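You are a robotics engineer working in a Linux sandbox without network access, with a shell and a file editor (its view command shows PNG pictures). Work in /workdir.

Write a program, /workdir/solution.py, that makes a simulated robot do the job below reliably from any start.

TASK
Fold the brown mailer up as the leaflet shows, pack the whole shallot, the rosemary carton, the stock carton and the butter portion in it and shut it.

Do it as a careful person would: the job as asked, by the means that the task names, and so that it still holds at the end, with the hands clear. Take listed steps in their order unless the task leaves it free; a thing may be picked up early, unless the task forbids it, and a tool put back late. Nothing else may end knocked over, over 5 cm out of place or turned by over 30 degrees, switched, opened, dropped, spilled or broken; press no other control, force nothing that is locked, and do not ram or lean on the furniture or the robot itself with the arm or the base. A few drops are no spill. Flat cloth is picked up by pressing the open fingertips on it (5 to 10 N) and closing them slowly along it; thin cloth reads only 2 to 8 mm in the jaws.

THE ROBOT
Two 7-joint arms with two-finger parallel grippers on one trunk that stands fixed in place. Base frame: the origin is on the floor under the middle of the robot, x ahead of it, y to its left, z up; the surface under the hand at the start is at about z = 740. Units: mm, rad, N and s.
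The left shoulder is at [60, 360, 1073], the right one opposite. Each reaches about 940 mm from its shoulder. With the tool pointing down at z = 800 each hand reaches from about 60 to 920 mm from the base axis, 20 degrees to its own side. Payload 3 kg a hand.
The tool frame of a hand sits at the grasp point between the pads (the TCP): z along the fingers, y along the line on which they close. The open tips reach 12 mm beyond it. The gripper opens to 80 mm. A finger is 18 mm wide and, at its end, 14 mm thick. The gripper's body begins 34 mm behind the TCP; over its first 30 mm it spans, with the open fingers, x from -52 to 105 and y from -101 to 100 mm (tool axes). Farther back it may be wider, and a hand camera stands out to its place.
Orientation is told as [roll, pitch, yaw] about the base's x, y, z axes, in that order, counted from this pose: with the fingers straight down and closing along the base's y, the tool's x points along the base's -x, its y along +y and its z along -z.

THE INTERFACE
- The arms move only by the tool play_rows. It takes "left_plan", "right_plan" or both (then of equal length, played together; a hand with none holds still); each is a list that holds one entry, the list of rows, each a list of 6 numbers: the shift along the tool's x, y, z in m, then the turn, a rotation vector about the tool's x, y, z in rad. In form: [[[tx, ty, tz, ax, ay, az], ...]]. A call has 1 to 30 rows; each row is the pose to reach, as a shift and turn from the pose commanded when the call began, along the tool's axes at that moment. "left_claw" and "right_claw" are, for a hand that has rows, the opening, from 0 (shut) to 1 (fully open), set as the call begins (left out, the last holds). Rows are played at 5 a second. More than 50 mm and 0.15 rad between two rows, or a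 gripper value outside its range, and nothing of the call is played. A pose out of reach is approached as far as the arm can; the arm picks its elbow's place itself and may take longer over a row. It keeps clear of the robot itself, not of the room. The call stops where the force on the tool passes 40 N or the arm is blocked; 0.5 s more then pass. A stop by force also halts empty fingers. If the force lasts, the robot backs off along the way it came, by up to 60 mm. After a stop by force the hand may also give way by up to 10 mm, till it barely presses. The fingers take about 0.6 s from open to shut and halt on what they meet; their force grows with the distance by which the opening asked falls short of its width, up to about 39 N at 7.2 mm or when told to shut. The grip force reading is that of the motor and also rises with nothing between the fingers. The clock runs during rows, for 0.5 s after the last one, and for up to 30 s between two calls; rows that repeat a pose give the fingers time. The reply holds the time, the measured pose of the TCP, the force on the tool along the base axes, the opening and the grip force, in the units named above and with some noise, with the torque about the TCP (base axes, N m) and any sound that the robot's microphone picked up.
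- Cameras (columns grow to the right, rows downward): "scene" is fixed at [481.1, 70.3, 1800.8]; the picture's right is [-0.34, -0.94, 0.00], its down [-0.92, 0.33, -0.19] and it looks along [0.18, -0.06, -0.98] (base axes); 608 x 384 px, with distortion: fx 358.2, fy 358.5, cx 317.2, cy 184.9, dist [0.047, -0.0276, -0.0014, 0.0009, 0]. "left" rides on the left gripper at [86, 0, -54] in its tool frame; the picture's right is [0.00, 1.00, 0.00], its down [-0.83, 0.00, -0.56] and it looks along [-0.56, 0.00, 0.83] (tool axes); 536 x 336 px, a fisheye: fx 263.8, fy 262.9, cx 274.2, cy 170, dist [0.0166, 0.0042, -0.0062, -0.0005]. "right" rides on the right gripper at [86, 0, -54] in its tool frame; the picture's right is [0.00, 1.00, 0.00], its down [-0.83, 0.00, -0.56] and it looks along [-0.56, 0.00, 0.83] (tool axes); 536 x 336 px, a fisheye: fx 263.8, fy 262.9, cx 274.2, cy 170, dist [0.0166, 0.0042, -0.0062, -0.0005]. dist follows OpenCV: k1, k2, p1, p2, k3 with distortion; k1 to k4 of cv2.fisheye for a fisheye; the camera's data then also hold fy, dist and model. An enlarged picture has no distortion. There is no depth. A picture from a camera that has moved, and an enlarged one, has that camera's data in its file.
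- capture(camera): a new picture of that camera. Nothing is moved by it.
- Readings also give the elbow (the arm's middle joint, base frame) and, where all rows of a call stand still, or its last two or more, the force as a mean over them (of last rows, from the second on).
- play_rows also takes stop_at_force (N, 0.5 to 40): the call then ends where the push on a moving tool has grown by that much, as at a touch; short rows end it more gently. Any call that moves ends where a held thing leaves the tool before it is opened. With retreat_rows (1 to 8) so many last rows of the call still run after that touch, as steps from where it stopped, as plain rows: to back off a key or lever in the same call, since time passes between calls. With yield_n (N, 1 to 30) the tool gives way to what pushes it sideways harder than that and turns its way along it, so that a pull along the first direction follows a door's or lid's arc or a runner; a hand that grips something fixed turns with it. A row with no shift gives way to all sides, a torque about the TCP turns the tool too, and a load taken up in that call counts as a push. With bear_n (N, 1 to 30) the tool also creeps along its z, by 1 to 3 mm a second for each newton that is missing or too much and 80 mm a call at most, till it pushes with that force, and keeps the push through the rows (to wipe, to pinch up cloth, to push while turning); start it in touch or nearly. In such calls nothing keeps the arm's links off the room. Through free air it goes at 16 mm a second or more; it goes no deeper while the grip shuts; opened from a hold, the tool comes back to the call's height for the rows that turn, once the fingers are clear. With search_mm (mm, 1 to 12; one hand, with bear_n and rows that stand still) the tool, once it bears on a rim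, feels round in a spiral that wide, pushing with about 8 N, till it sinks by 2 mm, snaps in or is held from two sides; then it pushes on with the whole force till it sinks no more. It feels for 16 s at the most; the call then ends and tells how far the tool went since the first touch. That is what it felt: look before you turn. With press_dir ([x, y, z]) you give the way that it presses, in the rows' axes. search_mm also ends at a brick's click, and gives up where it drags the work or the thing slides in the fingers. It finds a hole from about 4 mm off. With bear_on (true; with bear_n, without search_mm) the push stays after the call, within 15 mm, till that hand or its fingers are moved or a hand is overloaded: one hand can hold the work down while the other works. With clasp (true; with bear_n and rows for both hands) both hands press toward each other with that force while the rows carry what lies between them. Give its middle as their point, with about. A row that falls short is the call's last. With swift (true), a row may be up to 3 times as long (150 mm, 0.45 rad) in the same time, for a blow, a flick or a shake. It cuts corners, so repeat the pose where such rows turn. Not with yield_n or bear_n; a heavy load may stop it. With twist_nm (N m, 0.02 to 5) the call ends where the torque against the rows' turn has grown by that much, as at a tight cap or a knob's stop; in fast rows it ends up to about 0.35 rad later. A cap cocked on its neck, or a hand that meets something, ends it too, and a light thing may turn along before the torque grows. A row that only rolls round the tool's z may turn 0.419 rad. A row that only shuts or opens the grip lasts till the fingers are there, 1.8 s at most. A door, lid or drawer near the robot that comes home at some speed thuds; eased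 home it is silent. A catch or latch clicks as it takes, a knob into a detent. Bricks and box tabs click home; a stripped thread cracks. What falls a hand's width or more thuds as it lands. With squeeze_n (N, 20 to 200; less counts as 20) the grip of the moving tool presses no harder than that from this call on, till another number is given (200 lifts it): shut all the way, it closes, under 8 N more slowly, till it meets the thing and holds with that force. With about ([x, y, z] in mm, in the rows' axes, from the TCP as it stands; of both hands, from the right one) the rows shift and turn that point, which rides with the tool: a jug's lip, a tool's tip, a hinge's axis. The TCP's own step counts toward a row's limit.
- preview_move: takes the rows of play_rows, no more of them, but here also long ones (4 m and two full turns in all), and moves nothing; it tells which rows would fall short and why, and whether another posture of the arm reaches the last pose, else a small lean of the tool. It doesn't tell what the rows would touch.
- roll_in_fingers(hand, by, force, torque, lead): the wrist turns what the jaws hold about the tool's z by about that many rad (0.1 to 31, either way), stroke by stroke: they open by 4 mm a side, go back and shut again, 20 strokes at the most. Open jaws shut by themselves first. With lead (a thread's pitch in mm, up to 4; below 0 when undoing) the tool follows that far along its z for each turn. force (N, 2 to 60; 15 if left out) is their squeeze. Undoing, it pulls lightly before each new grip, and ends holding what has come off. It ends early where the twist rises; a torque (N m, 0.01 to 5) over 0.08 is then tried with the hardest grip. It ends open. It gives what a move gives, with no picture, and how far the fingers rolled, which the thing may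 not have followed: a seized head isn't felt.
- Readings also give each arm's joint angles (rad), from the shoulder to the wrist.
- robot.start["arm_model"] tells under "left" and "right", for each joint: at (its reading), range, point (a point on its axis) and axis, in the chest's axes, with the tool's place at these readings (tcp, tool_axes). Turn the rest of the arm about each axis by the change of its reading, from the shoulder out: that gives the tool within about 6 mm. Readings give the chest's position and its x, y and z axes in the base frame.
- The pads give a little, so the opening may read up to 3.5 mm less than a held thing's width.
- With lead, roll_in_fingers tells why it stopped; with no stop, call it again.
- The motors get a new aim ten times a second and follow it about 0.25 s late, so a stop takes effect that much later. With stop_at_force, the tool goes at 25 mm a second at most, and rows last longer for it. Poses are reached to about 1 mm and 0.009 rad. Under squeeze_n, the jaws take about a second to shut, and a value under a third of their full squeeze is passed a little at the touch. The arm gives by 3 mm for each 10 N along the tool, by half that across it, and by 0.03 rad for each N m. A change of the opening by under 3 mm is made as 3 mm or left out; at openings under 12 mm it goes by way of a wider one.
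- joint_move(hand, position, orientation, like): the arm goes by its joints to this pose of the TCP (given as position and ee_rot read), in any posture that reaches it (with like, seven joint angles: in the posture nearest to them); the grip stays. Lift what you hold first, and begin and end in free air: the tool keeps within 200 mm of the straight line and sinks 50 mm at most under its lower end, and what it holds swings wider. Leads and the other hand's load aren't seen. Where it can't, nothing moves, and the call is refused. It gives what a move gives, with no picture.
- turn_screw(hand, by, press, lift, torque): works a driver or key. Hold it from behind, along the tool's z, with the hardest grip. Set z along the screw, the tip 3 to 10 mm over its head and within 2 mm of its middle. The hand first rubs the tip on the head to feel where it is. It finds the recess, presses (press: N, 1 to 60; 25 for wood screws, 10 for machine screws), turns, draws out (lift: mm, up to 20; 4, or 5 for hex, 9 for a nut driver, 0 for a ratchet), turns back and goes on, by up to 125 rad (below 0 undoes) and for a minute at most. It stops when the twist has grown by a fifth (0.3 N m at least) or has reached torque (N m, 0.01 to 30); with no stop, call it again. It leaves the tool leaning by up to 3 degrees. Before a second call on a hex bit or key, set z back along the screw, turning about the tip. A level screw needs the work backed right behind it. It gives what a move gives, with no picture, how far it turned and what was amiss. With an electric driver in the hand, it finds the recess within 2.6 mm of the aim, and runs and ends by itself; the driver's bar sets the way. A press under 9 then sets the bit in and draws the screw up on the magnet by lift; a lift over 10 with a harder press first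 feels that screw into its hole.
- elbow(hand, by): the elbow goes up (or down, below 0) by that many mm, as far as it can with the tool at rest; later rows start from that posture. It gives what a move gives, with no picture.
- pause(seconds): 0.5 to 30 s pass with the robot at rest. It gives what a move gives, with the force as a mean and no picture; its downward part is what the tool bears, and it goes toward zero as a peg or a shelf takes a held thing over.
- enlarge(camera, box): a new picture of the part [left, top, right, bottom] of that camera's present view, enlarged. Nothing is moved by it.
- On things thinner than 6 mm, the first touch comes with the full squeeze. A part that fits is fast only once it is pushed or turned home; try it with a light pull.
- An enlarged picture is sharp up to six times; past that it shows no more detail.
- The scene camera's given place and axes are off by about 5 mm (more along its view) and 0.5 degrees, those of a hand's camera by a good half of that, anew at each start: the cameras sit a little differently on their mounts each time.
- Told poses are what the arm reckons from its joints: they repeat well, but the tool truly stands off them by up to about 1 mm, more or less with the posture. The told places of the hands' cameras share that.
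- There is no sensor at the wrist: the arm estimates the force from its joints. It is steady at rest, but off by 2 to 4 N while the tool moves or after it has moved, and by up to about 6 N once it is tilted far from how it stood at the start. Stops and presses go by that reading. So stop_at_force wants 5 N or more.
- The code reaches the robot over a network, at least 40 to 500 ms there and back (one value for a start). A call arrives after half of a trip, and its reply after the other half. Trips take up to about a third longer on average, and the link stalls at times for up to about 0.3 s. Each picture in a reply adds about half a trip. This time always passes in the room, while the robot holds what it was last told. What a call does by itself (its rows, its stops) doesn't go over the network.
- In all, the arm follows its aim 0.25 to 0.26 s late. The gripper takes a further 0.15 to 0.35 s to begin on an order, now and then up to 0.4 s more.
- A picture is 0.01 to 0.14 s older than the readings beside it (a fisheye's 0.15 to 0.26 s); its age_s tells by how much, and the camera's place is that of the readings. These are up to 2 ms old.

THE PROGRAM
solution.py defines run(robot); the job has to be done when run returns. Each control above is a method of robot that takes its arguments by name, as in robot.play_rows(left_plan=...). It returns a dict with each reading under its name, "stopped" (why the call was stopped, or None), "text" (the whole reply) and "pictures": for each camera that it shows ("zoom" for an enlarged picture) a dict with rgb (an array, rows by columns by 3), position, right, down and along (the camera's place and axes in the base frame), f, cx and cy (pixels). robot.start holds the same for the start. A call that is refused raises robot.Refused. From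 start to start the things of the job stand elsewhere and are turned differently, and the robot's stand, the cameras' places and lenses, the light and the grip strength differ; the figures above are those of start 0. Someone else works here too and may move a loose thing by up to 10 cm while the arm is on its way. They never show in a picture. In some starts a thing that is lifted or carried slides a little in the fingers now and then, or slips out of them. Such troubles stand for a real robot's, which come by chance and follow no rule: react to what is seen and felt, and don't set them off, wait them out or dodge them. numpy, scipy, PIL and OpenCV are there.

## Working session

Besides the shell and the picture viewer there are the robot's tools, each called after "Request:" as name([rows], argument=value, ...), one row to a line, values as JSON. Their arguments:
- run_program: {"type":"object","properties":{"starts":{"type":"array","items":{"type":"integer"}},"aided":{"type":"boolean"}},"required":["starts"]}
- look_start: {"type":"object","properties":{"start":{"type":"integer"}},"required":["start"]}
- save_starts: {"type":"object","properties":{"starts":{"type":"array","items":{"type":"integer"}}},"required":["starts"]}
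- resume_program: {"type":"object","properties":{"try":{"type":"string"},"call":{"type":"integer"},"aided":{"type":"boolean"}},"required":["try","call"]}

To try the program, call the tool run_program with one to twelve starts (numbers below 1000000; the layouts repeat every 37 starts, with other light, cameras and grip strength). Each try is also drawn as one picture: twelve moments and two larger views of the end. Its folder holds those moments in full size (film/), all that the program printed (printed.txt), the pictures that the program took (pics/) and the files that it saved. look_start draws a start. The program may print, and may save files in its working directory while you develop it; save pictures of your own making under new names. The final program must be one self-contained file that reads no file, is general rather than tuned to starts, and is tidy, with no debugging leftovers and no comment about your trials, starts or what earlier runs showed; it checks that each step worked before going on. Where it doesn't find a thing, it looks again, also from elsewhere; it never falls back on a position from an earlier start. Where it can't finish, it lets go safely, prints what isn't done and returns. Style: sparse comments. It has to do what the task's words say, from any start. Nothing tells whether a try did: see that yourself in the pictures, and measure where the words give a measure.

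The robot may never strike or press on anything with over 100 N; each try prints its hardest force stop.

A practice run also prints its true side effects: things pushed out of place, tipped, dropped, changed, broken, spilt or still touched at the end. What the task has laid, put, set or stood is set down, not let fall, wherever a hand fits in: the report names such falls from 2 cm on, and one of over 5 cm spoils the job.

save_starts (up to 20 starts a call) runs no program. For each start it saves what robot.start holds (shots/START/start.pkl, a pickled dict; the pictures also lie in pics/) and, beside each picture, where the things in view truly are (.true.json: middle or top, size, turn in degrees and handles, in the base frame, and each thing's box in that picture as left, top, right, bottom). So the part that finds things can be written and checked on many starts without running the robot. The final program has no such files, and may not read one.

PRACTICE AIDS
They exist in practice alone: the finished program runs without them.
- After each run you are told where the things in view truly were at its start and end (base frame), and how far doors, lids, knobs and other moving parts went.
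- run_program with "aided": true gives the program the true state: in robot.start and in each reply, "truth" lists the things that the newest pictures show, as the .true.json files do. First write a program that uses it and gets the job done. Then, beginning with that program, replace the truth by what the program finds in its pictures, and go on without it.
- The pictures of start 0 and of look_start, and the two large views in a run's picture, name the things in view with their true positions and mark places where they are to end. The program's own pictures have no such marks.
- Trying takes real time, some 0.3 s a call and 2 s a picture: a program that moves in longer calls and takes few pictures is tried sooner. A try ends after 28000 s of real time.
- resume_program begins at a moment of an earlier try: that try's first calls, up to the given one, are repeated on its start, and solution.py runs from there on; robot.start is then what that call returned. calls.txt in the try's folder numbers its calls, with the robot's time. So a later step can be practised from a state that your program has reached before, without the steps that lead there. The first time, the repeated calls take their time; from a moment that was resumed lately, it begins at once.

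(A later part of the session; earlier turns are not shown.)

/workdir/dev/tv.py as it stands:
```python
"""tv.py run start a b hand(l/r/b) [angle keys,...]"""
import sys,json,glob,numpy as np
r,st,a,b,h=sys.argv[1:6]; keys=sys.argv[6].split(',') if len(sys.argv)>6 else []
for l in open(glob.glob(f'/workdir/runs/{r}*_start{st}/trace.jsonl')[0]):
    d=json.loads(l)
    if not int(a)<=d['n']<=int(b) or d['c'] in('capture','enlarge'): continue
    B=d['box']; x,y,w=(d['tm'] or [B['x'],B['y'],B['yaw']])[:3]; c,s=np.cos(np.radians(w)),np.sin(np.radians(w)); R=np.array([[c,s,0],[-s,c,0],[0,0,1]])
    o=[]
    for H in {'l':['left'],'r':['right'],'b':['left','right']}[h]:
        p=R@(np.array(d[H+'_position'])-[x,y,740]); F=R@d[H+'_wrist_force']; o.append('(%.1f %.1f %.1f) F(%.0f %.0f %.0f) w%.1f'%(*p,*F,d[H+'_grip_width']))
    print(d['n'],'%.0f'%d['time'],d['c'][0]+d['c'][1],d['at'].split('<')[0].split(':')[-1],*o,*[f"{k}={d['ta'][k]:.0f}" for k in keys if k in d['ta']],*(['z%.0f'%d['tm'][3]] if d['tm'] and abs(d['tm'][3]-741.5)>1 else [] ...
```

```bash
cd /workdir; grep -n "def raise_back" -A 60 src/f_job.py; grep -n "def press" -A 25 src/c_arms.py; grep -n "def presser" -A 12 src/d_poses.py; cat dev/h_back.py
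```

```text
512:    def raise_back(self):
513-        self.bending = ['front', 'back']
514-        hand = self.lead.other
515-        if not self.near(self.planner.bench(hand), 20, 7):
516-            plan = self.planner.drag(self.M, self.slope())
517-            if not plan:
518-                raise Failed('the mailer cannot be brought within reach')
519-            dragger, s, places, hand = plan
520-            self.lead = hand.other
521-            self.clear_way(places[:25])
522-            self.stand_aside(dragger.other)
523-            self.pinch(dragger, lambda angle: front_grip(s, angle), dragging(s, places, 60),
524-                       320 if self.angle('back') else 170)
525-            self.drag(dragger, s, places)
526-            self.unpinch(dragger, lambda angle: front_grip(s, angle), 60)
527-            self.observe('front')
528-            self.withdraw()
529-            if not self.near(self.planner.bench(hand), 20, 7):
530-                raise Failed('the mailer has not followed the hand')
531-        s, helper = hand.side, hand.other
532-
533-        def swing(*keys):
534-            self.work({hand: [hinged(s, *key) for key in steps(keys, 5)]}, speed=12, spin=4.6)
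535-        self.pinch(hand, lambda angle: front_grip(s, angle),
536-                   self.M @ [hinged(s, 45, 55, 4), hinged(s, 138, 15, 7), hinged(s, 0, 70, 0), hinged(s, 0, 127, 0)])
537-        if self.angle('back') < 50:
538-            self.work({hand: front_grip(s, 55)}, speed=5, spin=4)
539-            if self.angle('back') < 20:
540-                helper.travel(self.M @ [presser(0, 308, 120), presser(0, 308, 0)], 80, (0, 20))
541-                self.box['front'] = 55
542-                self.confirm()
543-                self.work({helper: presser(0, 308, 12)})
544-                self.work({helper: presser(0, 308, -4)}, speed=2, hold=1)
545-            swing((0, 55, 0), (10, 60, 2), (20, 65, 4), (45, 55, 4), (70, 28, 4), (87, 12, 7))
546-            if self.angle('back') < 20:
547-                self.work({helper: [presser(0, 310, 20), presser(0, 370, 140)]})
548-            self.stand_aside(helper)
549-            self.box['back'] = 30
550-            swing((87, 12, 7), (110, 15, 7), (125, 15, 7), (138, 15, 7))
551-            self.rig.pause(12)
552-            swing((138, 15, 7), (110, 15, 6), (85, 20, 3), (60, 30, 0), (30, 45, 0), (0, 70, 0))
553-        swing((0, 70, 0), (0, 100, 0), (0, 127, 0))
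554-        self.rig.pause(12)
555-        swing((0, 127, 0), (0, 100, 0), (0, 75, 0))
556-        self.unpinch(hand, lambda angle: front_grip(s, angle), 75)
557-        self.check('back', 64, 50)
558-
559-    # The side walls
560-
561-    def worker(self, first):
562-        return self.lead.other if first else self.lead
563-
564-    def centre(self):
565-        """Turns and slides the mailer to the middle, with its front toward the robot."""
566-        goal, hand = self.planner.centre(), self.lead
567-        if self.near(goal, 22, 7):
568-            return
569-        s = -hand.side
570-        self.let_go()
571-        self.stand_aside(hand.other)
572-        hand.rise(320)
309:    def press(self, T, force):
310-        """Goes on to T, and shifts from there until the tool bears that force."""
311-        unloaded = self.read('wrist_force')
312-        self.move(T, speed=3, hold=2)
313-        for _ in range(2):
314-            excess = self.read('wrist_force') - unloaded - force
315-            self.move(pose(np.clip(excess / 5.5, -2, 2)) @ self.aim, hold=2)
316-
317-    def feel(self, T, direction, depth):
318-        """Pushes on from T until something holds the tool back. Tells how far past T that is."""
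319-        lag = (self.aim[:3, 3] - self.at()[:3, 3]) @ direction
320-        for reach in depth + np.arange(4) * 1.5:
321-            self.move(pose(reach * direction) @ T, speed=2, hold=2)
322-            gone = (self.at()[:3, 3] - T[:3, 3]) @ direction
323-            if reach - gone - lag > 0.9:
324-                return gone
325-        raise Failed('nothing was felt where it was seen')
32:def presser(u, v, z):
33-    return tip(u, v, z, 90, 0, 26, (9, 0, 12))
34-
35-
36-def pusher(u, facing, v, z, lean=0):
37-    """Shut fingers that push toward the lid."""
38-    return tip(u, v, z, facing, 0, -lean, (9 * sin(facing), -13.5 * cos(facing), 12))
39-
40-
41-def plough(u, facing, angle):
42-    """The pusher behind the front wall when that stands at the angle."""
43-    lean = np.clip((angle - 15) * 0.75, 0, 30)
44-    along = np.array([-cos(angle), sin(angle)])
def hook(job):
    hand=job.rig.right; s=-1
    for h in job.hands: h.aim=h.at(); h.holds=None
    hand.holds='mailer'; job.rig.patience=3
    job.box=placed_at({'front':55,'back':30},hand.at()@inv(hinged(s,87,12,7))); print(job.box, job.M.round(2))
    def show(tag):
        t=_truth(); A=_tang()
        print(tag,{k:A.get(k) for k in('front','back','lid','flap')},{k[13:]:t[k]['centre'] for k in('brown mailer','brown mailer lid','brown mailer tuck flap') if k in t},hand.read('wrist_force'),hand.width(),hand.joints().round())
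    def swing(*keys):
        for a,b in zip(keys,keys[1:]):
            job.work({hand:[hinged(s,*key) for key in steps([a,b],5)]},speed=12,spin=4.6); show(b)
    show('start')
    swing((87,12,7),(110,15,7),(125,15,7),(138,15,7))
    job.rig.pause(12); show('pause'); job.view('scene')
    swing((138,15,7),(110,15,6),(85,20,3),(60,30,0),(30,45,0),(0,70,0))
    swing((0,70,0),(0,100,0),(0,127,0))
    job.rig.pause(12); show('pause'); job.view('scene')
    swing((0,127,0),(0,100,0),(0,75,0))
```

```bash
cd /workdir; ls runs 2>/dev/null | tail -20; ls -d */ | head -30; sed -n 1,200p src/f_job.py
```

```text
098_start120
099_start113
100_start113
101_start113
102_start113
103_start113
104_start113
105_start121
105_start122
105_start123
105_start124
105_start125
105_start126
105_start127
105_start128
105_start129
105_start130
105_start131
105_start150
106_start121
__pycache__/
dev/
pics/
runs/
shots/
src/
src_bak_0010/
src_bak_1840/
src_bak_2040/
src_bak_2205/
start0/
view/


class Job:
    def __init__(self, robot):
        self.rig = Rig(robot)
        self.hands = self.rig.left, self.rig.right
        self.cameras = {name: Camera(name) for name in ('scene', 'left', 'right')}
        self.scene = self.box = self.room = self.planner = None
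        self.items, self.astray, self.packed, self.fetched = {}, set(), set(), []
        self.locked, self.bending = [], []
        self.lead = self.rig.right
        self.swivels = 0, 20

    def steps(self):
        """Each step with its name."""
        yield 'find the mailer and the groceries', self.survey
        yield 'raise the front wall', self.raise_front
        yield 'raise the back wall', self.raise_back
        for first in (True, False):
            for ear in ('front ear', 'back ear'):
                yield f'fold in a {ear}', lambda ear=ear, first=first: self.fold_ear(ear, self.worker(first))
        for first in (False, True):
            yield 'roll and lock a side wall', lambda first=first: self.fold_side(self.worker(first))
        for name in PACKING:
            yield f'pack the {name}', lambda name=name: self.pack(name)
        yield 'crease the tuck flap', self.crease_flap
        yield 'fold in the lid wings', self.crease_wings
        yield 'shut the lid', self.shut

    def attempt(self, step, tries=8):
        for remaining in reversed(range(tries)):
            self.rig.patience = 3
            try:
                return step()
            except (Failed, ValueError) as trouble:
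                print(f'Trouble: {trouble}')
                self.rig.patience = 0
                self.withdraw()
                if not remaining:
                    raise
                if self.planner:
                    self.try_to(self.observe, *self.bending)

    @staticmethod
    def try_to(action, *arguments):
        try:
            action(*arguments)
        except (Failed, ValueError) as trouble:
            print(f'Trouble: {trouble}')
            return False
        return True

    @property
    def M(self):
        return frame_of(self.box)

    def angle(self, name):
        return self.box.get(name, 0.0)

    def work(self, paths, **options):
        """Moves hands along poses given in the mailer's frame."""
        return self.rig.move({hand: self.M @ np.array(path) for hand, path in paths.items()}, **options)

    def both(self, path_of, **options):
        """Moves both hands, each on its own side of the centred mailer."""
        self.work({hand: path_of(-hand.side) for hand in self.hands}, **options)

    def rest(self, hand, opening=80):
        hand.travel(above(470, 320 * hand.side, 280, -60 * hand.side, -18), opening, self.swivels)

    def stand_aside(self, hand):
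        hand.travel(above(340, 580 * hand.side, 310, -60 * hand.side, -20), 80, (0, 20))

    def withdraw(self):
        """Lets go of everything and brings the hands to rest."""
        self.rig.pause(0.5)
        for hand in sorted(self.hands, key=lambda hand: hand.holds == 'mailer'):
            self.try_to(self.back_off, hand)
        for hand in sorted(self.hands, key=lambda hand: hand.side * hand.aim[1, 3]):
            self.try_to(self.rest, hand)

    def back_off(self, hand):
        if hand.holds in GOODS and hand.width() > 12:
            self.set_down(hand, self.items[hand.holds])
        hand.holds = None
        if hand.aim[2, 3] < TABLE + 250:
            hand.move(up(hand.aim, 6), speed=3)
            if 1 < hand.width() < 60:
                hand.grip(hand.width() + (8 if hand.width() > 25 else 20), squeeze_n=200)
            hand.move(back(hand.aim, 70 if hand.aim[2, 2] < -0.5 else 130), speed=15)
        hand.rise(310 if self.box and self.angle('back') else 200)

    # Looking

    def view(self, name):
        return View(self.cameras[name], self.rig.call('capture', camera=name)['pictures'][name])

    def zoom(self, points, margin):
        uv = self.scene.project(np.reshape(points, (-1, 3)))
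        size = np.array(self.scene.rgb.shape[1::-1])
        box = np.r_[np.clip(uv.min(0) - margin / 3, 0, size - 40), np.clip(uv.max(0) + margin / 3, 40, size)]
        reply = self.rig.call('enlarge', camera='scene', box=box.astype(int).tolist())
        return View(self.cameras['scene'], reply['pictures']['zoom'])

    def sweep(self, x, y, height, yaw, pitch):
        self.rig.move({hand: above(x, y * hand.side, height, yaw * hand.side, pitch) for hand in self.hands}, hold=1)
        return [self.view(hand.name) for hand in self.hands]

    def survey(self):
        views = self.sweep(430, 360, 320, 0, 25)
        self.scene = self.view('scene')
        views.append(self.scene)
        box = search(MAILER, {'x': 540, 'y': 0, 'yaw': 0}, views, 'card', 320, 10, range(0, 360, 6))
        close = self.zoom(MAILER.rim(box), 60)
        views += self.sweep(540, 260, 270, -90, 10) + self.sweep(640, 230, 260, -165, 0)
        box, _, share, count = fit(MAILER, box, {'x': 50, 'y': 50, 'yaw': 20}, views + [close],
                                   reaches=(30, 20, 12, 8, 5, 3, 2.5), calibrate=True)
        if share < 0.85 or count < 400:
            raise Failed('the mailer was not found')
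        self.box = box
        for name in GOODS:
            item = find_item(name, views)
            self.items[name] = item if item['score'] > SURE else self.find(name)
        self.room = Room(views, box, self.items.values())
        self.planner = Planner(self.hands, self.room)

    def find(self, name):
        """Looks for a grocery all over the table, from one place after another."""
        views = []
        for places in (((430, 360, 320, 0, 25), (620, 440, 320, -30, 10)), ((400, 480, 320, -70, 25),)):
            for place in places:
                views += self.sweep(*place) + [self.view('scene')]
            item = find_item(name, views)
            if item['score'] > SURE:
                break
        if item['score'] < POSSIBLE:
            raise Failed(f'the {name} was not found')
        return item

    def observe(self, *unsure):
        """Updates the mailer's place and creases; the unsure ones may stand anyhow. Tells how far it has moved."""
        views = [self.view(hand.name) for hand in self.hands]
        for wide in (False, True):
            box = dict(self.box)
            if wide:
                views.append(self.zoom(MAILER.rim(box), 130))
                box = search(MAILER, box, views, 'card', 140, 7, range(-60, 61, 4))
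            doubt = {'x': 15, 'y': 15, 'yaw': 6}
            if unsure:
                box = fit(MAILER, box, doubt, views)[0]
            for name in unsure:
                box[name] = scan(box, name, range(0, 79 if name in ('front', 'back') else 103, 6), views)
            fixed = [name for s in self.locked for name in locked_creases(s)]
            doubt.update({name: 5 for name in PANELS if name in unsure or box.get(name) and name not in fixed})
            box, spread, share, count = fit(MAILER, box, doubt, views)
            if share > 0.8 - 0.15 * wide and count > 60 and max(spread['x'], spread['y'], 3 * spread['yaw']) < 2:
                distance, angle = apart(self.M, frame_of(box))
                self.box = box
                return distance + 3 * angle
        raise Failed('the mailer is not seen clearly')

    def confirm(self, *unsure):
        if self.observe(*unsure) > 20:
            raise Failed('the mailer has moved')

    def check(self, name, expected, least):
        self.box[name] = expected
        self.observe(name)
        if self.angle(name) < least:
            raise Failed(f'the crease {name} stands at {self.angle(name):.0f} degrees')

    # The groceries

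    def relief(self, without):
        height = self.room.relief([item for name, item in self.items.items() if name != without])
        points = np.r_[MAILER.face(self.box), MAILER.rim(self.box)[1]]
        np.maximum.at(height, tuple(self.room.cells(points).T), points[:, 2] - TABLE)
        return height

    def grasp(self, name, *aims):
        return self.planner.grasp(self.items[name], self.relief(name), *aims)

    def pick(self, name, offset=0, onward=None):
        """Takes a grocery, looking again just before the fingers go down. Tells by which hand."""
        looked = None
        for _ in range(6):
            _, hand, T, opening = self.grasp(name, offset, onward)
            if hand is None:
                self.items[name] = self.find(name)
                raise Failed(f'the {name} is out of reach')
            if looked and looked[0] is hand and max(apart(T, looked[1])) < 12:
                break
            if self.crosses(hand, T):
                self.stand_aside(hand.other)
            hand.travel(hand.arm.errand(T, onward(hand) if onward else []), opening)
            item = self.items[name]
            seen = find_item(name, [self.view(hand.name)], item['x'], item['y'], 170)
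            expected = item['score'] > SURE and np.hypot(seen['x'] - item['x'], seen['y'] - item['y']) < 20
            looked = seen['score'] > (POSSIBLE if expected else LIKELY) and (hand, T)
            self.items[name] = seen if looked else self.find(name)
```

```bash
cd /workdir; for s in 121 129 122 123 124 125 126 127; do echo == $s; cut -c1-260 runs/105_start$s/calls.txt | sed -n 95,135p | grep -n "" | head -0; done; cut -c1-200 runs/105_start121/calls.txt | sed -n 100,135p; ls runs/105_start121 runs/105_start121/film; cat dev/build.py; sed -n 1,32p src/d_poses.py; sed -n 478,511p src/f_job.py
```

```text
== 121
== 129
== 122
== 123
== 124
== 125
== 126
== 127
100 235.9 s play_rows
101 239.7 s play_rows
102 241.9 s play_rows
103 243.8 s play_rows
104 245.3 s play_rows
105 245.7 s capture
106 246.2 s capture
107 247.8 s pause
108 249.1 s play_rows
109 251.1 s play_rows
110 252.9 s play_rows
111 257.7 s play_rows
112 260.1 s joint_move
113 261.3 s play_rows
114 264.7 s play_rows
115 266.0 s play_rows
116 266.3 s capture
117 266.8 s capture
118 268.2 s play_rows
119 270.1 s play_rows
120 272.3 s play_rows
121 273.3 s play_rows
122 275.4 s play_rows
123 275.7 s capture
124 276.1 s capture
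125 277.8 s play_rows
126 280.5 s play_rows
127 287.3 s play_rows
128 289.2 s play_rows
129 292.0 s play_rows
130 296.8 s play_rows
131 309.6 s pause
132 316.5 s play_rows
133 321.4 s play_rows
134 326.2 s play_rows
135 339.0 s pause
runs/105_start121:
calls.txt
film
film.png
pics
printed.txt
solution.py

runs/105_start121/film:
00_0s.png
01_46s.png
02_71s.png
03_112s.png
04_167s.png
05_236s.png
06_297s.png
07_435s.png
08_607s.png
09_802s.png
10_892s.png
11_1028s.png
"""build.py final | build.py UPTO [rundir step] [hookfile]"""
import sys,glob,pickle,zlib,base64,re,py_compile
s=''.join(open(f).read() for f in sorted(glob.glob('/workdir/src/[a-f]_*.py')))
a=sys.argv[1:]
if a[0]!='final':
    hook=a.pop() if a[-1].endswith('.py') else None
    ck=''
    if len(a)>1:
        d=glob.glob('/workdir/runs/'+a[1]+'*')[0]; ck=open(f'{d}/ck{a[2]}.txt').read(); c=pickle.loads(zlib.decompress(base64.b64decode(ck))); print(d,'n',c['n'],'time',c['time'])
        for l in open(d+'/calls.txt'):
            if re.match(r'\s*(%d|%d|%d)\b'%(c['n']-1,c['n'],c['n']+1),l): print(l.strip()[:100])
    s+=open('/workdir/dev/wrap.py').read()+f'UPTO={a[0]}\nCK={ck!r}\n'+(open(hook).read() if hook else '')
open('/workdir/solution.py','w').write(s); py_compile.compile('/workdir/solution.py',doraise=True)


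# Hand poses in the mailer's frame.

def tip(u, v, z, facing, lean_u=0, lean_v=0, at=(0, 0, 12)):
    """A hand from above with its point `at` on (u, v, z), its camera toward `facing`, leaning toward u and v."""
    R = turn(-lean_v, lean_u) @ turn(z=180 + facing) @ DOWN
    return pose([u, v, z] - R @ at, R)


def grips(item, offset):
    """The two ways round to take a grocery from above, in the base frame."""
    height = 22.5 if item['name'] == 'shallot' else 24
    return [above(item['x'], item['y'], height, item['yaw'] + half) @ pose([offset, 0, 0]) for half in (0, 180)]


def beside_box(side):
    return tip(-260 * side, -65, 105, 270)


def over_place(name, z, offset, slid=False):
    """The hand that holds a grocery over its place in the box."""
    u, v, twist, _, slide = PACKING[name]
    return tip(u, v if slid else v - slide, z, 270 + twist) @ pose([offset, 0, 0])


def near_part(covered):
    """The middle of a grocery's end that is nearest to the front."""
    return covered[covered[:, 1] < covered[:, 1].min() + 44].mean(0)


def presser(u, v, z):
    def pinch(self, hand, grip_at, onward, height=170, swivels=SWIVELS):
        """Takes the front wall between the fingers."""
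        start = grip_at(self.slope())
        hand.travel([self.M @ hover(start, height), self.M @ start, *onward], 32, swivels)
        self.work({hand: hover(start, 140)}, hold=1)
        self.confirm()
        grip = grip_at(self.slope())
        self.work({hand: back(grip, 40)}, opening=32 + 2.2 * (self.slope() - self.angle('front')))
        self.work({hand: grip}, speed=12, hold=1)
        hand.grip(0, 5, squeeze_n=200)
        if not 1.5 < hand.width() < 6:
            raise Failed('missed the front wall')
        hand.holds, self.box['front'] = 'mailer', self.slope()

    def unpinch(self, hand, grip_at, angle):
        self.work({hand: grip_at(angle)}, speed=5, spin=4)
        self.box['front'], hand.holds = angle, None
        hand.grip(26, 3)
        self.work({hand: hover(grip_at(angle), 140)}, hold=1)

    def drag(self, hand, s, places):
        """Slides the pinched mailer through the places, with its front wall upright."""
        grip = front_grip(s, 88)
        self.work({hand: [front_grip(s, angle) for angle in np.linspace(self.angle('front'), 88, 4)]}, spin=5)
        shift = inv(places[0]) @ self.M
        path = [up(M @ blend(shift, np.eye(4), t) @ grip, 3) for M, t in zip(places, np.linspace(0, 1, len(places)))]
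        try:
            hand.move(path + [places[-1] @ grip], speed=18, spin=4.5, hold=1)
        finally:
            self.box = placed_at(self.box, hand.aim @ inv(grip))

    def near(self, goal, distance, angle):
        return np.less(apart(self.M, goal), (distance, angle)).all()
```

```bash
cd /workdir; ls runs/105_start121/pics | sed -n 1,80p | tr '\n' ' '; echo; ls runs/105_start129/pics | sed -n 1,80p| tr '\n' ' '; echo; head -30 runs/105_start121/printed.txt; cat dev/wrap.py; sed -n 440,477p src/f_job.py; python3 dev/tv.py 091 55 110 122 b back,front | cut -c1-250; cat runs/106_start121/printed.txt | cut -c1-400
```

```text
000_left.json 000_left.png 000_right.json 000_right.png 000_scene.json 000_scene.png 002_left.json 002_left.png 003_right.json 003_right.png 004_scene.json 004_scene.png 005_zoom.json 005_zoom.png 008_left.json 008_left.png 009_right.json 009_right.png 011_left.json 011_left.png 012_right.json 012_right.png 016_right.json 016_right.png 031_left.json 031_left.png 048_right.json 048_right.png 077_left.json 077_left.png 078_right.json 078_right.png 094_left.json 094_left.png 095_right.json 095_right.png 118_left.json 118_left.png 119_right.json 119_right.png 132_left.json 132_left.png 133_right.json 133_right.png 145_left.json 145_left.png 146_right.json 146_right.png 152_left.json 152_left.png 153_right.json 153_right.png 173_left.json 173_left.png 174_right.json 174_right.png 183_left.json 183_left.png 184_right.json 184_right.png 188_left.json 188_left.png 189_right.json 189_right.png 209_left.json 209_left.png 210_right.json 210_right.png 219_left.json 219_left.png 220_right.json 220_right.png 223_left.json 223_left.png 224_right.json 224_right.png 243_left.json 243_left.png 244_right.json 244_right.png 
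000_left.json 000_left.png 000_right.json 000_right.png 000_scene.json 000_scene.png 002_left.json 002_left.png 003_right.json 003_right.png 004_scene.json 004_scene.png 005_zoom.json 005_zoom.png 007_left.json 007_left.png 008_right.json 008_right.png 011_left.json 011_left.png 012_right.json 012_right.png 015_left.json 015_left.png 031_left.json 031_left.png 060_left.json 060_left.png 061_right.json 061_right.png 081_left.json 081_left.png 082_right.json 082_right.png 105_left.json 105_left.png 107_right.json 107_right.png 120_left.json 120_left.png 121_right.json 121_right.png 135_left.json 135_left.png 136_right.json 136_right.png 146_left.json 146_left.png 147_right.json 147_right.png 170_left.json 170_left.png 171_right.json 171_right.png 181_left.json 181_left.png 182_right.json 182_right.png 185_left.json 185_left.png 186_right.json 186_right.png 206_left.json 206_left.png 207_right.json 207_right.png 216_left.json 216_left.png 217_right.json 217_right.png 220_left.json 220_left.png 221_right.json 221_right.png 241_left.json 241_left.png 242_right.json 242_right.png 250_left.json 250_left.png 
Trouble: the crease back stands at 32 degrees
Trouble: the crease back stands at 32 degrees
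Trouble: the crease back stands at 32 degrees
Trouble: the crease back stands at 32 degrees
Trouble: the crease back stands at 32 degrees
Trouble: the crease back stands at 32 degrees
Trouble: the crease back stands at 32 degrees
Trouble: the crease back stands at 32 degrees
Trouble: the crease back stands at 32 degrees
Not done: raise the back wall; fold in a front ear; fold in a back ear; fold in a front ear; fold in a back ear; roll and lock a side wall; roll and lock a side wall; pack the butter; pack the rosemary; pack the stock; pack the shallot; crease the tuck flap; fold in the lid wings; shut the lid


# ---- development wrapper
import builtins, json, pickle, zlib, base64, time as _time, traceback, sys
_LOG=open('log.txt','w',buffering=1); _TR=open('trace.jsonl','w',buffering=1)
J=None; _N=[0]; _T0=_time.time()
def print(*a): builtins.print(f"[{_N[0]} {J.rig.readings['time']:.0f}]" if J else '',*a,file=_LOG)
SHORT={'front wall':'front','back wall':'back','lid':'lid','tuck flap':'flap'}
for _s,_n in ((-1,'left'),(1,'right')):
    SHORT.update({f'{_n} front ear':('front ear',_s),f'{_n} back ear':('back ear',_s),f'{_n} outer wall':('outer',_s),f'{_n} wall top':('top',_s),f'{_n} inner wall':('inner',_s),f'{_n} lid wing':('wing',_s)})
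TN={'butter':'butter portion','rosemary':'rosemary carton','stock':'stock carton','shallot':'whole shallot'}
def _short(k): return k if isinstance(k,str) else 'LR'[k[1]>0]+''.join(w[0] for w in k[0].split())
def _truth(): return {t['name']:t for t in J.rig.readings.get('truth',[])}
def _tframe():
    t=_truth()
    if 'brown mailer' not in t: return None
    m=t['brown mailer']; c=np.array(m['centre'],float); a=m['yaw']
    loc={'left outer wall':(-108.2,0),'right outer wall':(108.2,0),'front wall':(0,-69),'back wall':(0,69)}
    for k,l in (('left inner wall',(-178,0)),('right inner wall',(178,0)),('lid',(0,132.2)),('tuck flap',(0,266.6))):
        if 'brown mailer '+k in t and abs(t['brown mailer '+k]['pivot'][2]-741.6)<1.5: loc[k]=l
    A=[(0,0)];B=[c[:2]]
    for k,l in loc.items():
        if 'brown mailer '+k in t: A.append(l); B.append(t['brown mailer '+k]['pivot'][:2])
    A=np.array(A,float);B=np.array(B,float)
    if len(A)>2:
        a0=A-A.mean(0); b0=B-B.mean(0); a=np.degrees(np.arctan2((a0[:,0]*b0[:,1]-a0[:,1]*b0[:,0]).sum(),(a0*b0).sum()))
        c[:2]=B.mean(0)-turn(z=a)[:2,:2]@A.mean(0)
    return on_table(c[0],c[1],a)
def _tang(): t=_truth(); return {v:t['brown mailer '+k]['now'] for k,v in SHORT.items() if 'brown mailer '+k in t}
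def _state():
    b=J.box
    if not b: return ''
    M=_tframe(); A=_tang(); s='(%.0f %.0f %.0f)'%(b['x'],b['y'],b['yaw'])
    if M is not None: d=inv(M)@J.M; s+=' err(%.1f %.1f %.1f)'%(d[0,3],d[1,3],yaw_of(d))
    return s+' '+' '.join(f"{_short(k)}={b.get(k,0):.0f}"+(f"/{A[k]:.0f}" if k in A else '') for k in PANELS if b.get(k) or abs(A.get(k,0))>2)
def _where():
    f=sys._getframe(); L=[]
    while f:
        if isinstance(f.f_locals.get('self'),Job) and f.f_code.co_name not in ('work','both','attempt','<lambda>','<listcomp>','view'): L.append(f'{f.f_code.co_name}:{f.f_lineno}')
        f=f.f_back
    return '<'.join(L[:3])
def _notes(r): return ' / '.join(l for l in r['text'].split('\n') if not l.startswith(('left_','right_','time','chest')) and 'joints allow' not in l)
_call=Rig.call
def call(self,control,**k):
    r=_call(self,control,**k); _N[0]+=1
    if J:
        R=self.readings; t=_truth(); M=_tframe()
        _TR.write(json.dumps(dict({k:v for k,v in R.items() if k.startswith(('left_','right_','time'))},n=_N[0],c=control,at=_where(),note=_notes(r),
            box={str(k):v for k,v in (J.box or {}).items()},err={n:c.error.tolist() for n,c in J.cameras.items()},
            tm=None if M is None else [M[0,3],M[1,3],yaw_of(M),t['brown mailer']['centre'][2]],ta={_short(k):v for k,v in _tang().items()},
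            ti={n:t[k]['centre']+[t[k]['yaw'],t[k].get('tilt')] for n,k in TN.items() if k in t}),default=float)+'\n')
        if control not in('capture','enlarge') and (r['stopped'] or 'heard' in r['text'] or 'out of reach' in r['text']) and 'as much as was asked' not in r['text']: print('  !',_where(),_notes(r)[:150])
    return r
Rig.call=call
_fit=fit; _last=[None]
def fit(*a,**k): r=_fit(*a,**k); _last[0]=r; return r
_observe=Job.observe
def observe(self,*a,**k):
    try: r=_observe(self,*a,**k)
    finally: L=_last[0]; print('  obs',_where().replace('observe:','').split('<',1)[-1],'sh%.2f n%d sp%.1f'%(L[2],L[3],max(L[1]['x'],L[1]['y'],3*L[1]['yaw'])),_state())
    return r
Job.observe=observe
_find=find_item
def find_item(name,views,*a,**k):
    r0=_find(name,views,*a,**k); t=_truth().get(TN[name]); r=r0 if r0['score'] else None
    e='' if not(r and t) else 'err(%.1f %.1f %.0f)'%(r['x']-t['centre'][0],r['y']-t['centre'][1],wrap(r['yaw']-t['yaw'],180))
    if J.planner or not r or (t and np.hypot(r['x']-t['centre'][0],r['y']-t['centre'][1])>3): print('  item',name,r and '(%.0f %.0f %.0f) w%d sc%.2f'%(r['x'],r['y'],r['yaw'],r['size'][1],r['score']),e)
    return r0
_inhand=Job.in_hand
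def in_hand(self,hand,*a):
    r=_inhand(self,hand,*a); t=_truth().get(TN[hand.holds]); T=hand.at()
    print('  inhand',hand.holds,np.round(r,1),t and np.round((T[:2,3]-t['centre'][:2])@T[:2,0],1)); return r
Job.in_hand=in_hand
def _tloc(n):
    t=_truth().get(TN[n]); return t and (moved(inv(J.M),t['centre']).round().astype(int).tolist(),round(wrap(t['yaw']-J.box['yaw']-90,180)),t.get('tilt'))
_cover=Job.cover
def cover(self,view,n,z,w,f):
    c=_cover(self,view,n,z,w,f)
    if w==98: print('  inside',n,len(c) and f"{4*len(c)/np.prod(GOODS[n][:2]):.2f} {np.percentile(c,(0,100),0).T.round().astype(int).tolist()}",_tloc(n))
    return c
Job.cover=cover
_locate=Job.locate
def locate(self,hand,n):
    r=_locate(self,hand,n); print('  locate',n,r and (r[0],r[1].mean(0).round(),near_part(r[1]).round()),'true',_tloc(n)); return r
Job.locate=locate
def _save(k):
    d={a:v for a,v in J.__dict__.items() if a not in('rig','hands','scene','planner','lead','room','cameras')}
    d=dict(job=d,lead=J.lead.name,room=J.room.__dict__,cams={n:c.__dict__ for n,c in J.cameras.items()},hands={h.name:(h.aim,h.holds,h.adrift) for h in J.hands},k=k,n=_N[0],
           start={a:v for a,v in J.rig.robot.start.items() if a in('arm_model','chest position','chest axes')},time=J.rig.readings['time'])
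    open(f'ck{k}.txt','w').write(base64.b64encode(zlib.compress(pickle.dumps(d))).decode())
def run(robot):
    global J
    ck=CK and pickle.loads(zlib.decompress(base64.b64decode(CK)))
    if ck:
        for a,v in ck['start'].items(): robot.start.setdefault(a,v)
    J=job=Job(robot); k0=0
    try:
        if ck:
            job.__dict__.update(ck['job']); job.locked=ck['job'].get('locked',[s for s in(-1,1) if job.angle(('outer',s))>80]); job.lead=getattr(job.rig,ck['lead']); job.room=Room.__new__(Room); job.room.__dict__.update(ck['room']); job.planner=Planner(job.hands,job.room)
            for n in job.items: job.items[n]['name']=n
            for n,c in ck['cams'].items(): job.cameras[n].__dict__.update(c)
            for h in job.hands: h.aim,h.holds,h.adrift=ck['hands'][h.name]
            k0=ck['k']; _N[0]=ck['n']; job.scene=job.view('scene')
        hook(job)
        for k,(name,step) in enumerate(job.steps()):
            if k<k0: continue
            if k>UPTO: return
            t=_time.process_time(); print(f'== {k} {name}')
            if not job.try_to(job.attempt,step): print('NOT DONE',name); return
            _save(k+1); print(f'   ok cpu{_time.process_time()-t:.0f} real{_time.time()-_T0:.0f}',_state())
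        job.withdraw(); print('DONE',_state())
    except Exception: print(traceback.format_exc())
def hook(job): pass
        self.work({hand: [plough(u, facing, angle) for angle in range(15, 96, 4)]})
        self.rig.pause(10)
        self.work({hand: [plough(u, facing, angle) for angle in (85, 75, 65)]
                   + [pusher(u, facing, -124, 45, 12), pusher(u, facing, -130, 110)]}, speed=15)
        self.work({hand.other: [presser(u, 15, 20), presser(u, 60, 130)]}, hold=1)
        self.check('front', 55, 40)
        self.withdraw()

    def lift_edge(self, hand, u, facing):
        """Lifts the flat front wall by the friction of a fingertip on its edge, so that it stays a little open."""
        self.work({hand: [pusher(u, facing, -145, 25), pusher(u, facing, -139, 8)]}, speed=15)
        self.work({hand: pusher(u, facing, -139, 2.5)}, speed=2, hold=2)
        floor = 0.7 + hand.aim[2, 3] - hand.at()[2, 3]
        self.work({hand: [pusher(u, facing, -139, floor), pusher(u, facing, -137, floor)]}, speed=2, hold=1)
        width = 63 - hand.feel(self.M @ pusher(u, facing, -132, floor), self.M[:3, 1], 3)
        arc = [(-69 - (width - 3 - 0.3 * min(angle, 6)) * cos(angle), floor + width * sin(angle))
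               for angle in range(2, 41, 2)]
        self.work({hand: [pusher(u, facing, v, z) for v, z in arc]}, hold=1)
        self.work({hand: pusher(u, facing, -150, 45)}, speed=10)

    def shove(self, plan, distance):
        def move(*points, **options):
            self.work({hand: [pusher(u, facing, v, z) for v, z in points]
                       for hand, (u, facing, _) in plan.items()}, **options)
        for hand, (u, facing, swivel) in plan.items():
            hand.travel(self.M @ [pusher(u, facing, -80, 90), pusher(u, facing, distance - 65, 0)], 0, [swivel])
        self.confirm()
        move((-75, 20), (-75, 0.8), speed=10, hold=1)
        move((distance - 65, 0.8), speed=8)
        move((distance - 80, 10), (distance - 80, 130), hold=1)
        self.box = placed_at(self.box, self.M @ pose([0, distance, 0]))
        self.confirm()
        self.withdraw()

    def slope(self):
        """The angle at which the front wall is gripped: any lower, the hand would meet the table."""
        return max(self.angle('front'), 53)

110 218 pl 1640 (22.8 -99.4 45.6) F(1 0 1) w2.9 (-0.6 305.8 134.8) F(-0 0 1) w80.0 back=0 front=55  
113 220 pl 1643 (23.0 -99.0 45.6) F(2 -0 1) w2.9 (-1.6 304.9 26.6) F(-1 0 0) w80.0 front=55  
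114 222 pl 1644 (22.8 -99.0 45.6) F(2 0 1) w2.9 (-1.2 304.6 18.1) F(4 1 21) w79.8 front=55  
115 229 pl 1634 (21.8 27.0 190.5) F(1 -3 12) w3.8 (6.6 263.7 18.1) F(2 -0 20) w79.8 back=84 front=21 z810  
116 230 pl 1647 (23.5 17.0 190.5) F(2 -3 13) w3.8 (-0.1 314.9 154.4) F(-1 -0 1) w80.0 back=84 front=21 z810  
117 233 pl 1232 (23.3 17.5 190.5) F(3 -4 14) w3.8 (140.2 648.1 310.2) F(-1 -1 -0) w80.0 back=84 front=20 z810  
118 238 pl 1634 (32.4 138.5 117.3) F(-0 1 8) w3.0 (212.5 605.3 310.1) F(-1 -0 0) w80.0 back=136 front=18 z789  
119 250 pa 1651 (32.7 138.6 117.2) F(-0 0 7) w3.0 (214.5 604.5 310.1) F(-1 -0 0) w80.0 back=136 front=18 z789  
120 257 pl 1634 (23.3 -35.0 173.8) F(2 1 -2) w2.9 (139.8 666.2 310.0) F(-0 0 -0) w80.0 back=64 front=31 z801  
121 262 pl 1634 (23.2 -87.8 51.9) F(3 -1 2) w2.9 (137.0 700.5 310.1) F(-1 0 -1) w80.0 back=63 front=69  
122 266 pl 1634 (23.5 -37.7 44.6) F(0 -0 2) w2.9 (137.0 700.5 310.1) F(-1 1 0) w80.0 back=58 front=126  
```

```bash
cd /workdir; python3 -c "
from PIL import Image
fs=['runs/105_start121/pics/132_left.png','runs/105_start121/pics/133_right.png','runs/105_start121/film/06_297s.png','runs/105_start129/pics/135_left.png','runs/105_start129/pics/136_right.png','runs/105_start129/film/'+sorted(__import__('os').listdir('runs/105_start129/film'))[6]]
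W=Image.new('RGB',(1800,800))
for i,f in enumerate(fs):
    im=Image.open(f).convert('RGB'); im.thumbnail((600,400)); W.paste(im,(600*(i%3),400*(i//3)))
W.save('view/b.png')
"; cat runs/106_start121/log.txt | cut -c1-400; cut -c1-200 runs/105_start129/calls.txt | sed -n 115,135p; grep -n "def move" -A 48 src/c_arms.py | head -120; sed -n 420,440p src/f_job.py
```

```text
[93 292] {'front': 55, 'back': 30, 'x': np.float64(480.6494233856837), 'y': np.float64(-121.47973870334835), 'yaw': np.float64(-0.28647889756541167)} [[   1.      0.      0.    480.65]
 [  -0.      1.      0.   -121.48]
 [   0.      0.      1.    740.  ]
 [   0.      0.      0.      1.  ]]
[93 292] start {'front': 47.1, 'back': 45.9, 'lid': None, 'flap': None} {'': [480.0, -17.0, 817.0]} [ 0. -2. -1.] 2.7 [  1.   9.  39. 132. -17.  48.  52.]
[94 295] (110, 15, 7) {'front': 66.5, 'back': 54.8, 'lid': None, 'flap': None} {'': [481.0, 29.0, 805.0]} [-0.3 -2.5 -1.3] 2.7 [ 23.  32.  33. 102. -36.  85.  71.]
[95 297] (125, 15, 7) {'front': 89.1, 'back': 50.3, 'lid': None, 'flap': None} {'': [480.0, 66.0, 795.0]} [-0.2 -2.6  2.2] 2.7 [ 37.  49.  27.  80. -41. 105.  72.]
[96 299] (138, 15, 7) {'front': 113.1, 'back': 39.0, 'lid': None, 'flap': None} {'': [481.0, 99.0, 786.0]} [ 0.1 -1.2  1.1] 2.7 [ 49.  68.  21.  52. -45. 122.  66.]
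[97 312] pause {'front': 113.7, 'back': 38.7, 'lid': None, 'flap': None} {'': [481.0, 99.0, 786.0]} [ 0.  -1.   0.7] 2.7 [ 50.  68.  21.  52. -45. 122.  66.]
[99 315] (110, 15, 6) {'front': 73.0, 'back': 47.1, 'lid': None, 'flap': None} {'': [480.0, 36.0, 811.0]} [ 0.9 -0.9 -1.5] 2.7 [ 22.  33.  34. 102. -36.  85.  71.]
[100 318] (85, 20, 3) {'front': 55.7, 'back': 41.7, 'lid': None, 'flap': None} {'': [481.0, -20.0, 823.0]} [ 1.5 -1.7 -0.4] 2.7 [  4.  12.  37. 128. -22.  56.  57.]
[101 321] (60, 30, 0) {'front': 46.4, 'back': 37.9, 'lid': None, 'flap': None} {'': [480.0, -73.0, 813.0]} [-0.2 -0.6 -1. ] 2.7 [ -4.   1.  35. 144.  -1.  35.  32.]
[102 324] (30, 45, 0) {'front': 45.9, 'back': 32.6, 'lid': None, 'flap': None} {'': [480.0, -113.0, 776.0]} [-1.  -0.2 -0.6] 2.7 [ -9.   5.  32. 152.  32.  21.  -7.]
[103 327] (0, 70, 0) {'front': 70.0, 'back': 31.8, 'lid': None, 'flap': None} {'': [480.0, -122.0, 742.0]} [ 0.7 -0.4 -0.9] 2.7 [-19.  21.  39. 151.  43.   9. -25.]
[104 330] (0, 100, 0) {'front': 99.1, 'back': 32.7, 'lid': None, 'flap': None} {'': [480.0, -121.0, 742.0]} [ 2.5 -1.4  0. ] 2.7 [ 40.  18. -14. 146. -12.  22.  39.]
[105 332] (0, 127, 0) {'front': 126.4, 'back': 32.9, 'lid': None, 'flap': None} {'': [480.0, -121.0, 741.0]} [-1.2 -1.5  1.5] 2.7 [ 56.  28. -19. 131. -26.  50.  59.]
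[106 345] pause {'front': 126.0, 'back': 32.6, 'lid': None, 'flap': None} {'': [480.0, -121.0, 742.0]} [-1.3  0.3  0. ] 2.7 [ 56.  28. -19. 131. -26.  49.  59.]
[108 348] (0, 100, 0) {'front': 99.5, 'back': 32.8, 'lid': None, 'flap': None} {'': [479.0, -121.0, 742.0]} [ 0.7 -1.2 -1.7] 2.7 [ 39.  17. -13. 146. -13.  22.  39.]
[109 351] (0, 75, 0) {'front': 75.1, 'back': 32.0, 'lid': None, 'flap': None} {'': [480.0, -122.0, 742.0]} [ 0.9 -1.6  0.3] 2.7 [ -8.  18.  29. 151.  34.   9. -13.]
115 218.4 s joint_move
116 220.0 s joint_move
117 221.7 s joint_move
118 222.8 s play_rows
119 222.9 s capture
120 223.1 s capture
121 224.5 s play_rows
122 226.9 s play_rows
123 233.5 s play_rows
124 235.0 s play_rows
125 237.0 s joint_move
126 238.3 s joint_move
127 240.4 s joint_move
128 241.4 s play_rows
129 246.1 s play_rows
130 258.7 s pause
131 265.4 s play_rows
132 270.0 s play_rows
133 274.7 s play_rows
134 287.3 s pause
135 291.9 s play_rows
185:    def move(self, paths, speed=45, spin=8, opening=None, hold=0, **options):
186-        """Takes hands through their poses together, by speed (mm) and spin (degrees) a row. Tells of a touch."""
187-        paths = {hand: np.reshape(path, (-1, 4, 4)) for hand, path in paths.items()}
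188-        rows = {hand: [hand.aim] for hand in paths}
189-        for k in range(max(map(len, paths.values()))):
190-            goals = {hand: path[min(k, len(path) - 1)] for hand, path in paths.items()}
191-            n = max(rows_needed(rows[hand][-1], goal, hand.side, speed, spin) for hand, goal in goals.items())
192-            for hand, goal in goals.items():
193-                rows[hand] += between(rows[hand][-1], goal, hand.side, n)
194-        rows = {hand: poses[1:] + poses[-1:] * hold for hand, poses in rows.items()}
195-        claws = {} if opening is None else {f'{hand.name}_claw': min(opening / 80, 1.0) for hand in paths}
196-        while any(rows.values()):
197-            played = self.play({hand: poses[:30] for hand, poses in rows.items()}, {**options, **claws})
198-            if played is None:
199-                return True
200-            rows, claws = {hand: poses[played:] for hand, poses in rows.items()}, {}
201-        return False
202-
203-    def play(self, plans, options):
204-        """Plays one call and tells how many rows are done; None after a touch that was asked for."""
205-        for hand, poses in plans.items():
206-            offsets = inv(hand.aim) @ np.array(poses)
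207-            rows = np.c_[offsets[:, :3, 3] / 1000, np.radians(turn_of(offsets[:, :3, :3]))]
208-            options[f'{hand.name}_plan'] = [rows.tolist()]
209-        reply = self.call('play_rows', **options)
210-        short = 'out of reach' in reply['text']
211-        if not reply['stopped'] and not short:
212-            for hand, poses in plans.items():
213-                hand.aim = poses[-1]
214-            return len(poses)
215-        overloaded = 'passed its limit' in reply['text']
216-        row = int((re.findall(r'stopped in row (\d+)', reply['text']) or [1])[0])
217-        aims = {hand: plans[hand][row - 1] if hand in plans else hand.aim for hand in (self.left, self.right)}
218-        for hand in aims if overloaded else plans:
219-            hand.aim, hand.adrift = hand.at(), True
220-        slow = all(apart(poses[row - 1], poses[max(row - 2, 0)])[0] < 19 for poses in plans.values())
221-        if overloaded and slow and self.patience and 'stop_at_force' not in options:
222-            self.patience -= 1
223-            self.move(aims, speed=2, spin=2, hold=1, **{key: options[key] for key in options if 'claw' in key})
224-            return row
225-        if 'held thing left' in reply['text']:
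226-            if not any(hand.holds for hand in plans):
227-                return row
228-        elif not reply['stopped']:
229-            if all(apart(hand.aim, poses[-1])[0] < 8 for hand, poses in plans.items()):
230-                return len(poses)
231-        elif 'stop_at_force' in options:
232-            return None
233-        raise Failed(reply['stopped'] or 'a pose is out of reach')
--
255:    def move(self, path, **options):
256-        return self.rig.move({self: path}, **options)
257-
258-    def grip(self, opening, rows=4, **options):
259-        self.move(self.aim, opening=opening, hold=rows - 1, **options)
260-
261-    def travel(self, poses, opening=None, swivels=SWIVELS):
262-        """Goes through free air to the first of the poses, and arrives in a posture that suits them all."""
263-        poses = np.reshape(poses, (-1, 4, 4))
264-        others = self.other.arm.bones(self.other.joints())
265-        way = self.arm.route([self.aim] + between(self.aim, poses[0], self.side, 4), self.joints())
266-
267-        def merit(route):
268-            slack = self.arm.slack(route)
269-            return min(slack, 20, *[10 + arm_gap(others, self.arm.bones(q)) / 4 for q in route if slack > 0])
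270-
271-        def change(route):
272-            return np.nan_to_num(np.abs(route[0] - way[-1]).max())
273-        best = max([route for _, route in self.arm.routes(poses, swivels)], default=None,
274-                   key=lambda route: merit(route) - change(route) / 20)
275-        if best is None:
276-            raise Failed('a pose is out of reach')
277-        if (self.adrift or self.arm.slack(way) < 3 or change(best) > 20
278-                or merit(self.arm.route(poses, way[-1])) < min(merit(best) - 1, 10)):
279-            self.swing(best[0], others)
280-        self.move(poses[0], opening=opening, hold=1)
281-
282-    def rise(self, height):
283-        if self.aim[2, 3] < TABLE + height:
284-            self.move(self.arm.aloft(self.aim, height))
285-
286-    def swing(self, goal, others):
287-        """Moves by the joints. Close to the other arm, the last part of the way may have to come from outside."""
288-        def clearance(way):
289-            return min(45, *[arm_gap(others, self.arm.bones(q)) for q in steps([self.joints(), *way], 4)])
290-        way = self.arm.legs(self.joints(), goal)
291-        outside = goal - 30 * np.eye(7)[0]
292-        outside = self.arm.solve(up(self.arm.forward(outside)[0], 50), outside)
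293-        if self.arm.slack(outside) > 0:
294-            detour = self.arm.legs(self.joints(), outside) + self.arm.legs(outside, goal)
295-            way = detour if clearance(detour) > clearance(way) + 10 else way
296-        for q in way:
297-            T = self.arm.forward(q)[0]
298-            try:
299-                reply = self.rig.call(
300-                    'joint_move', hand=self.name, position=T[:3, 3].tolist(), like=np.radians(q).tolist(),
301-                    orientation=Rotation.from_matrix(T[:3, :3] @ DOWN).as_euler('xyz').tolist())
302-            except Failed as refusal:
303-                print(f'Trouble: {refusal}')
            drag = plan and self.planner.drag(M, 55)
            shove = drag and distance and self.planner.shove(self.M, distance)
            if drag and (shove or not distance):
                break
        else:
            raise Failed('the front wall is out of reach')
        self.clear_way([self.M] + drag[2][:25])
        if shove:
            self.shove(shove, distance)
            plan = self.planner.front(self.M) or plan
        hand, u, facing, swivel = plan
        self.stand_aside(hand)
        hand.other.travel(self.M @ [presser(u, 15, 110), presser(u, 15, 0)], 80, [swivel])
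        self.work({hand.other: presser(u, 15, 14)}, hold=2)
        hand.other.press(self.M @ presser(u, 15, -3.5), self.M[:3, :3] @ [0, 3, 17])
        hand.travel(self.M @ ploughing(u, facing), 0)
        self.confirm()
        if self.angle('front') < 12:
            self.lift_edge(hand, u, facing)
        self.work({hand: [pusher(u, facing, -142, 20), pusher(u, facing, -140, 4)]}, speed=10, hold=1)
        self.work({hand: [plough(u, facing, angle) for angle in range(15, 96, 4)]})
```

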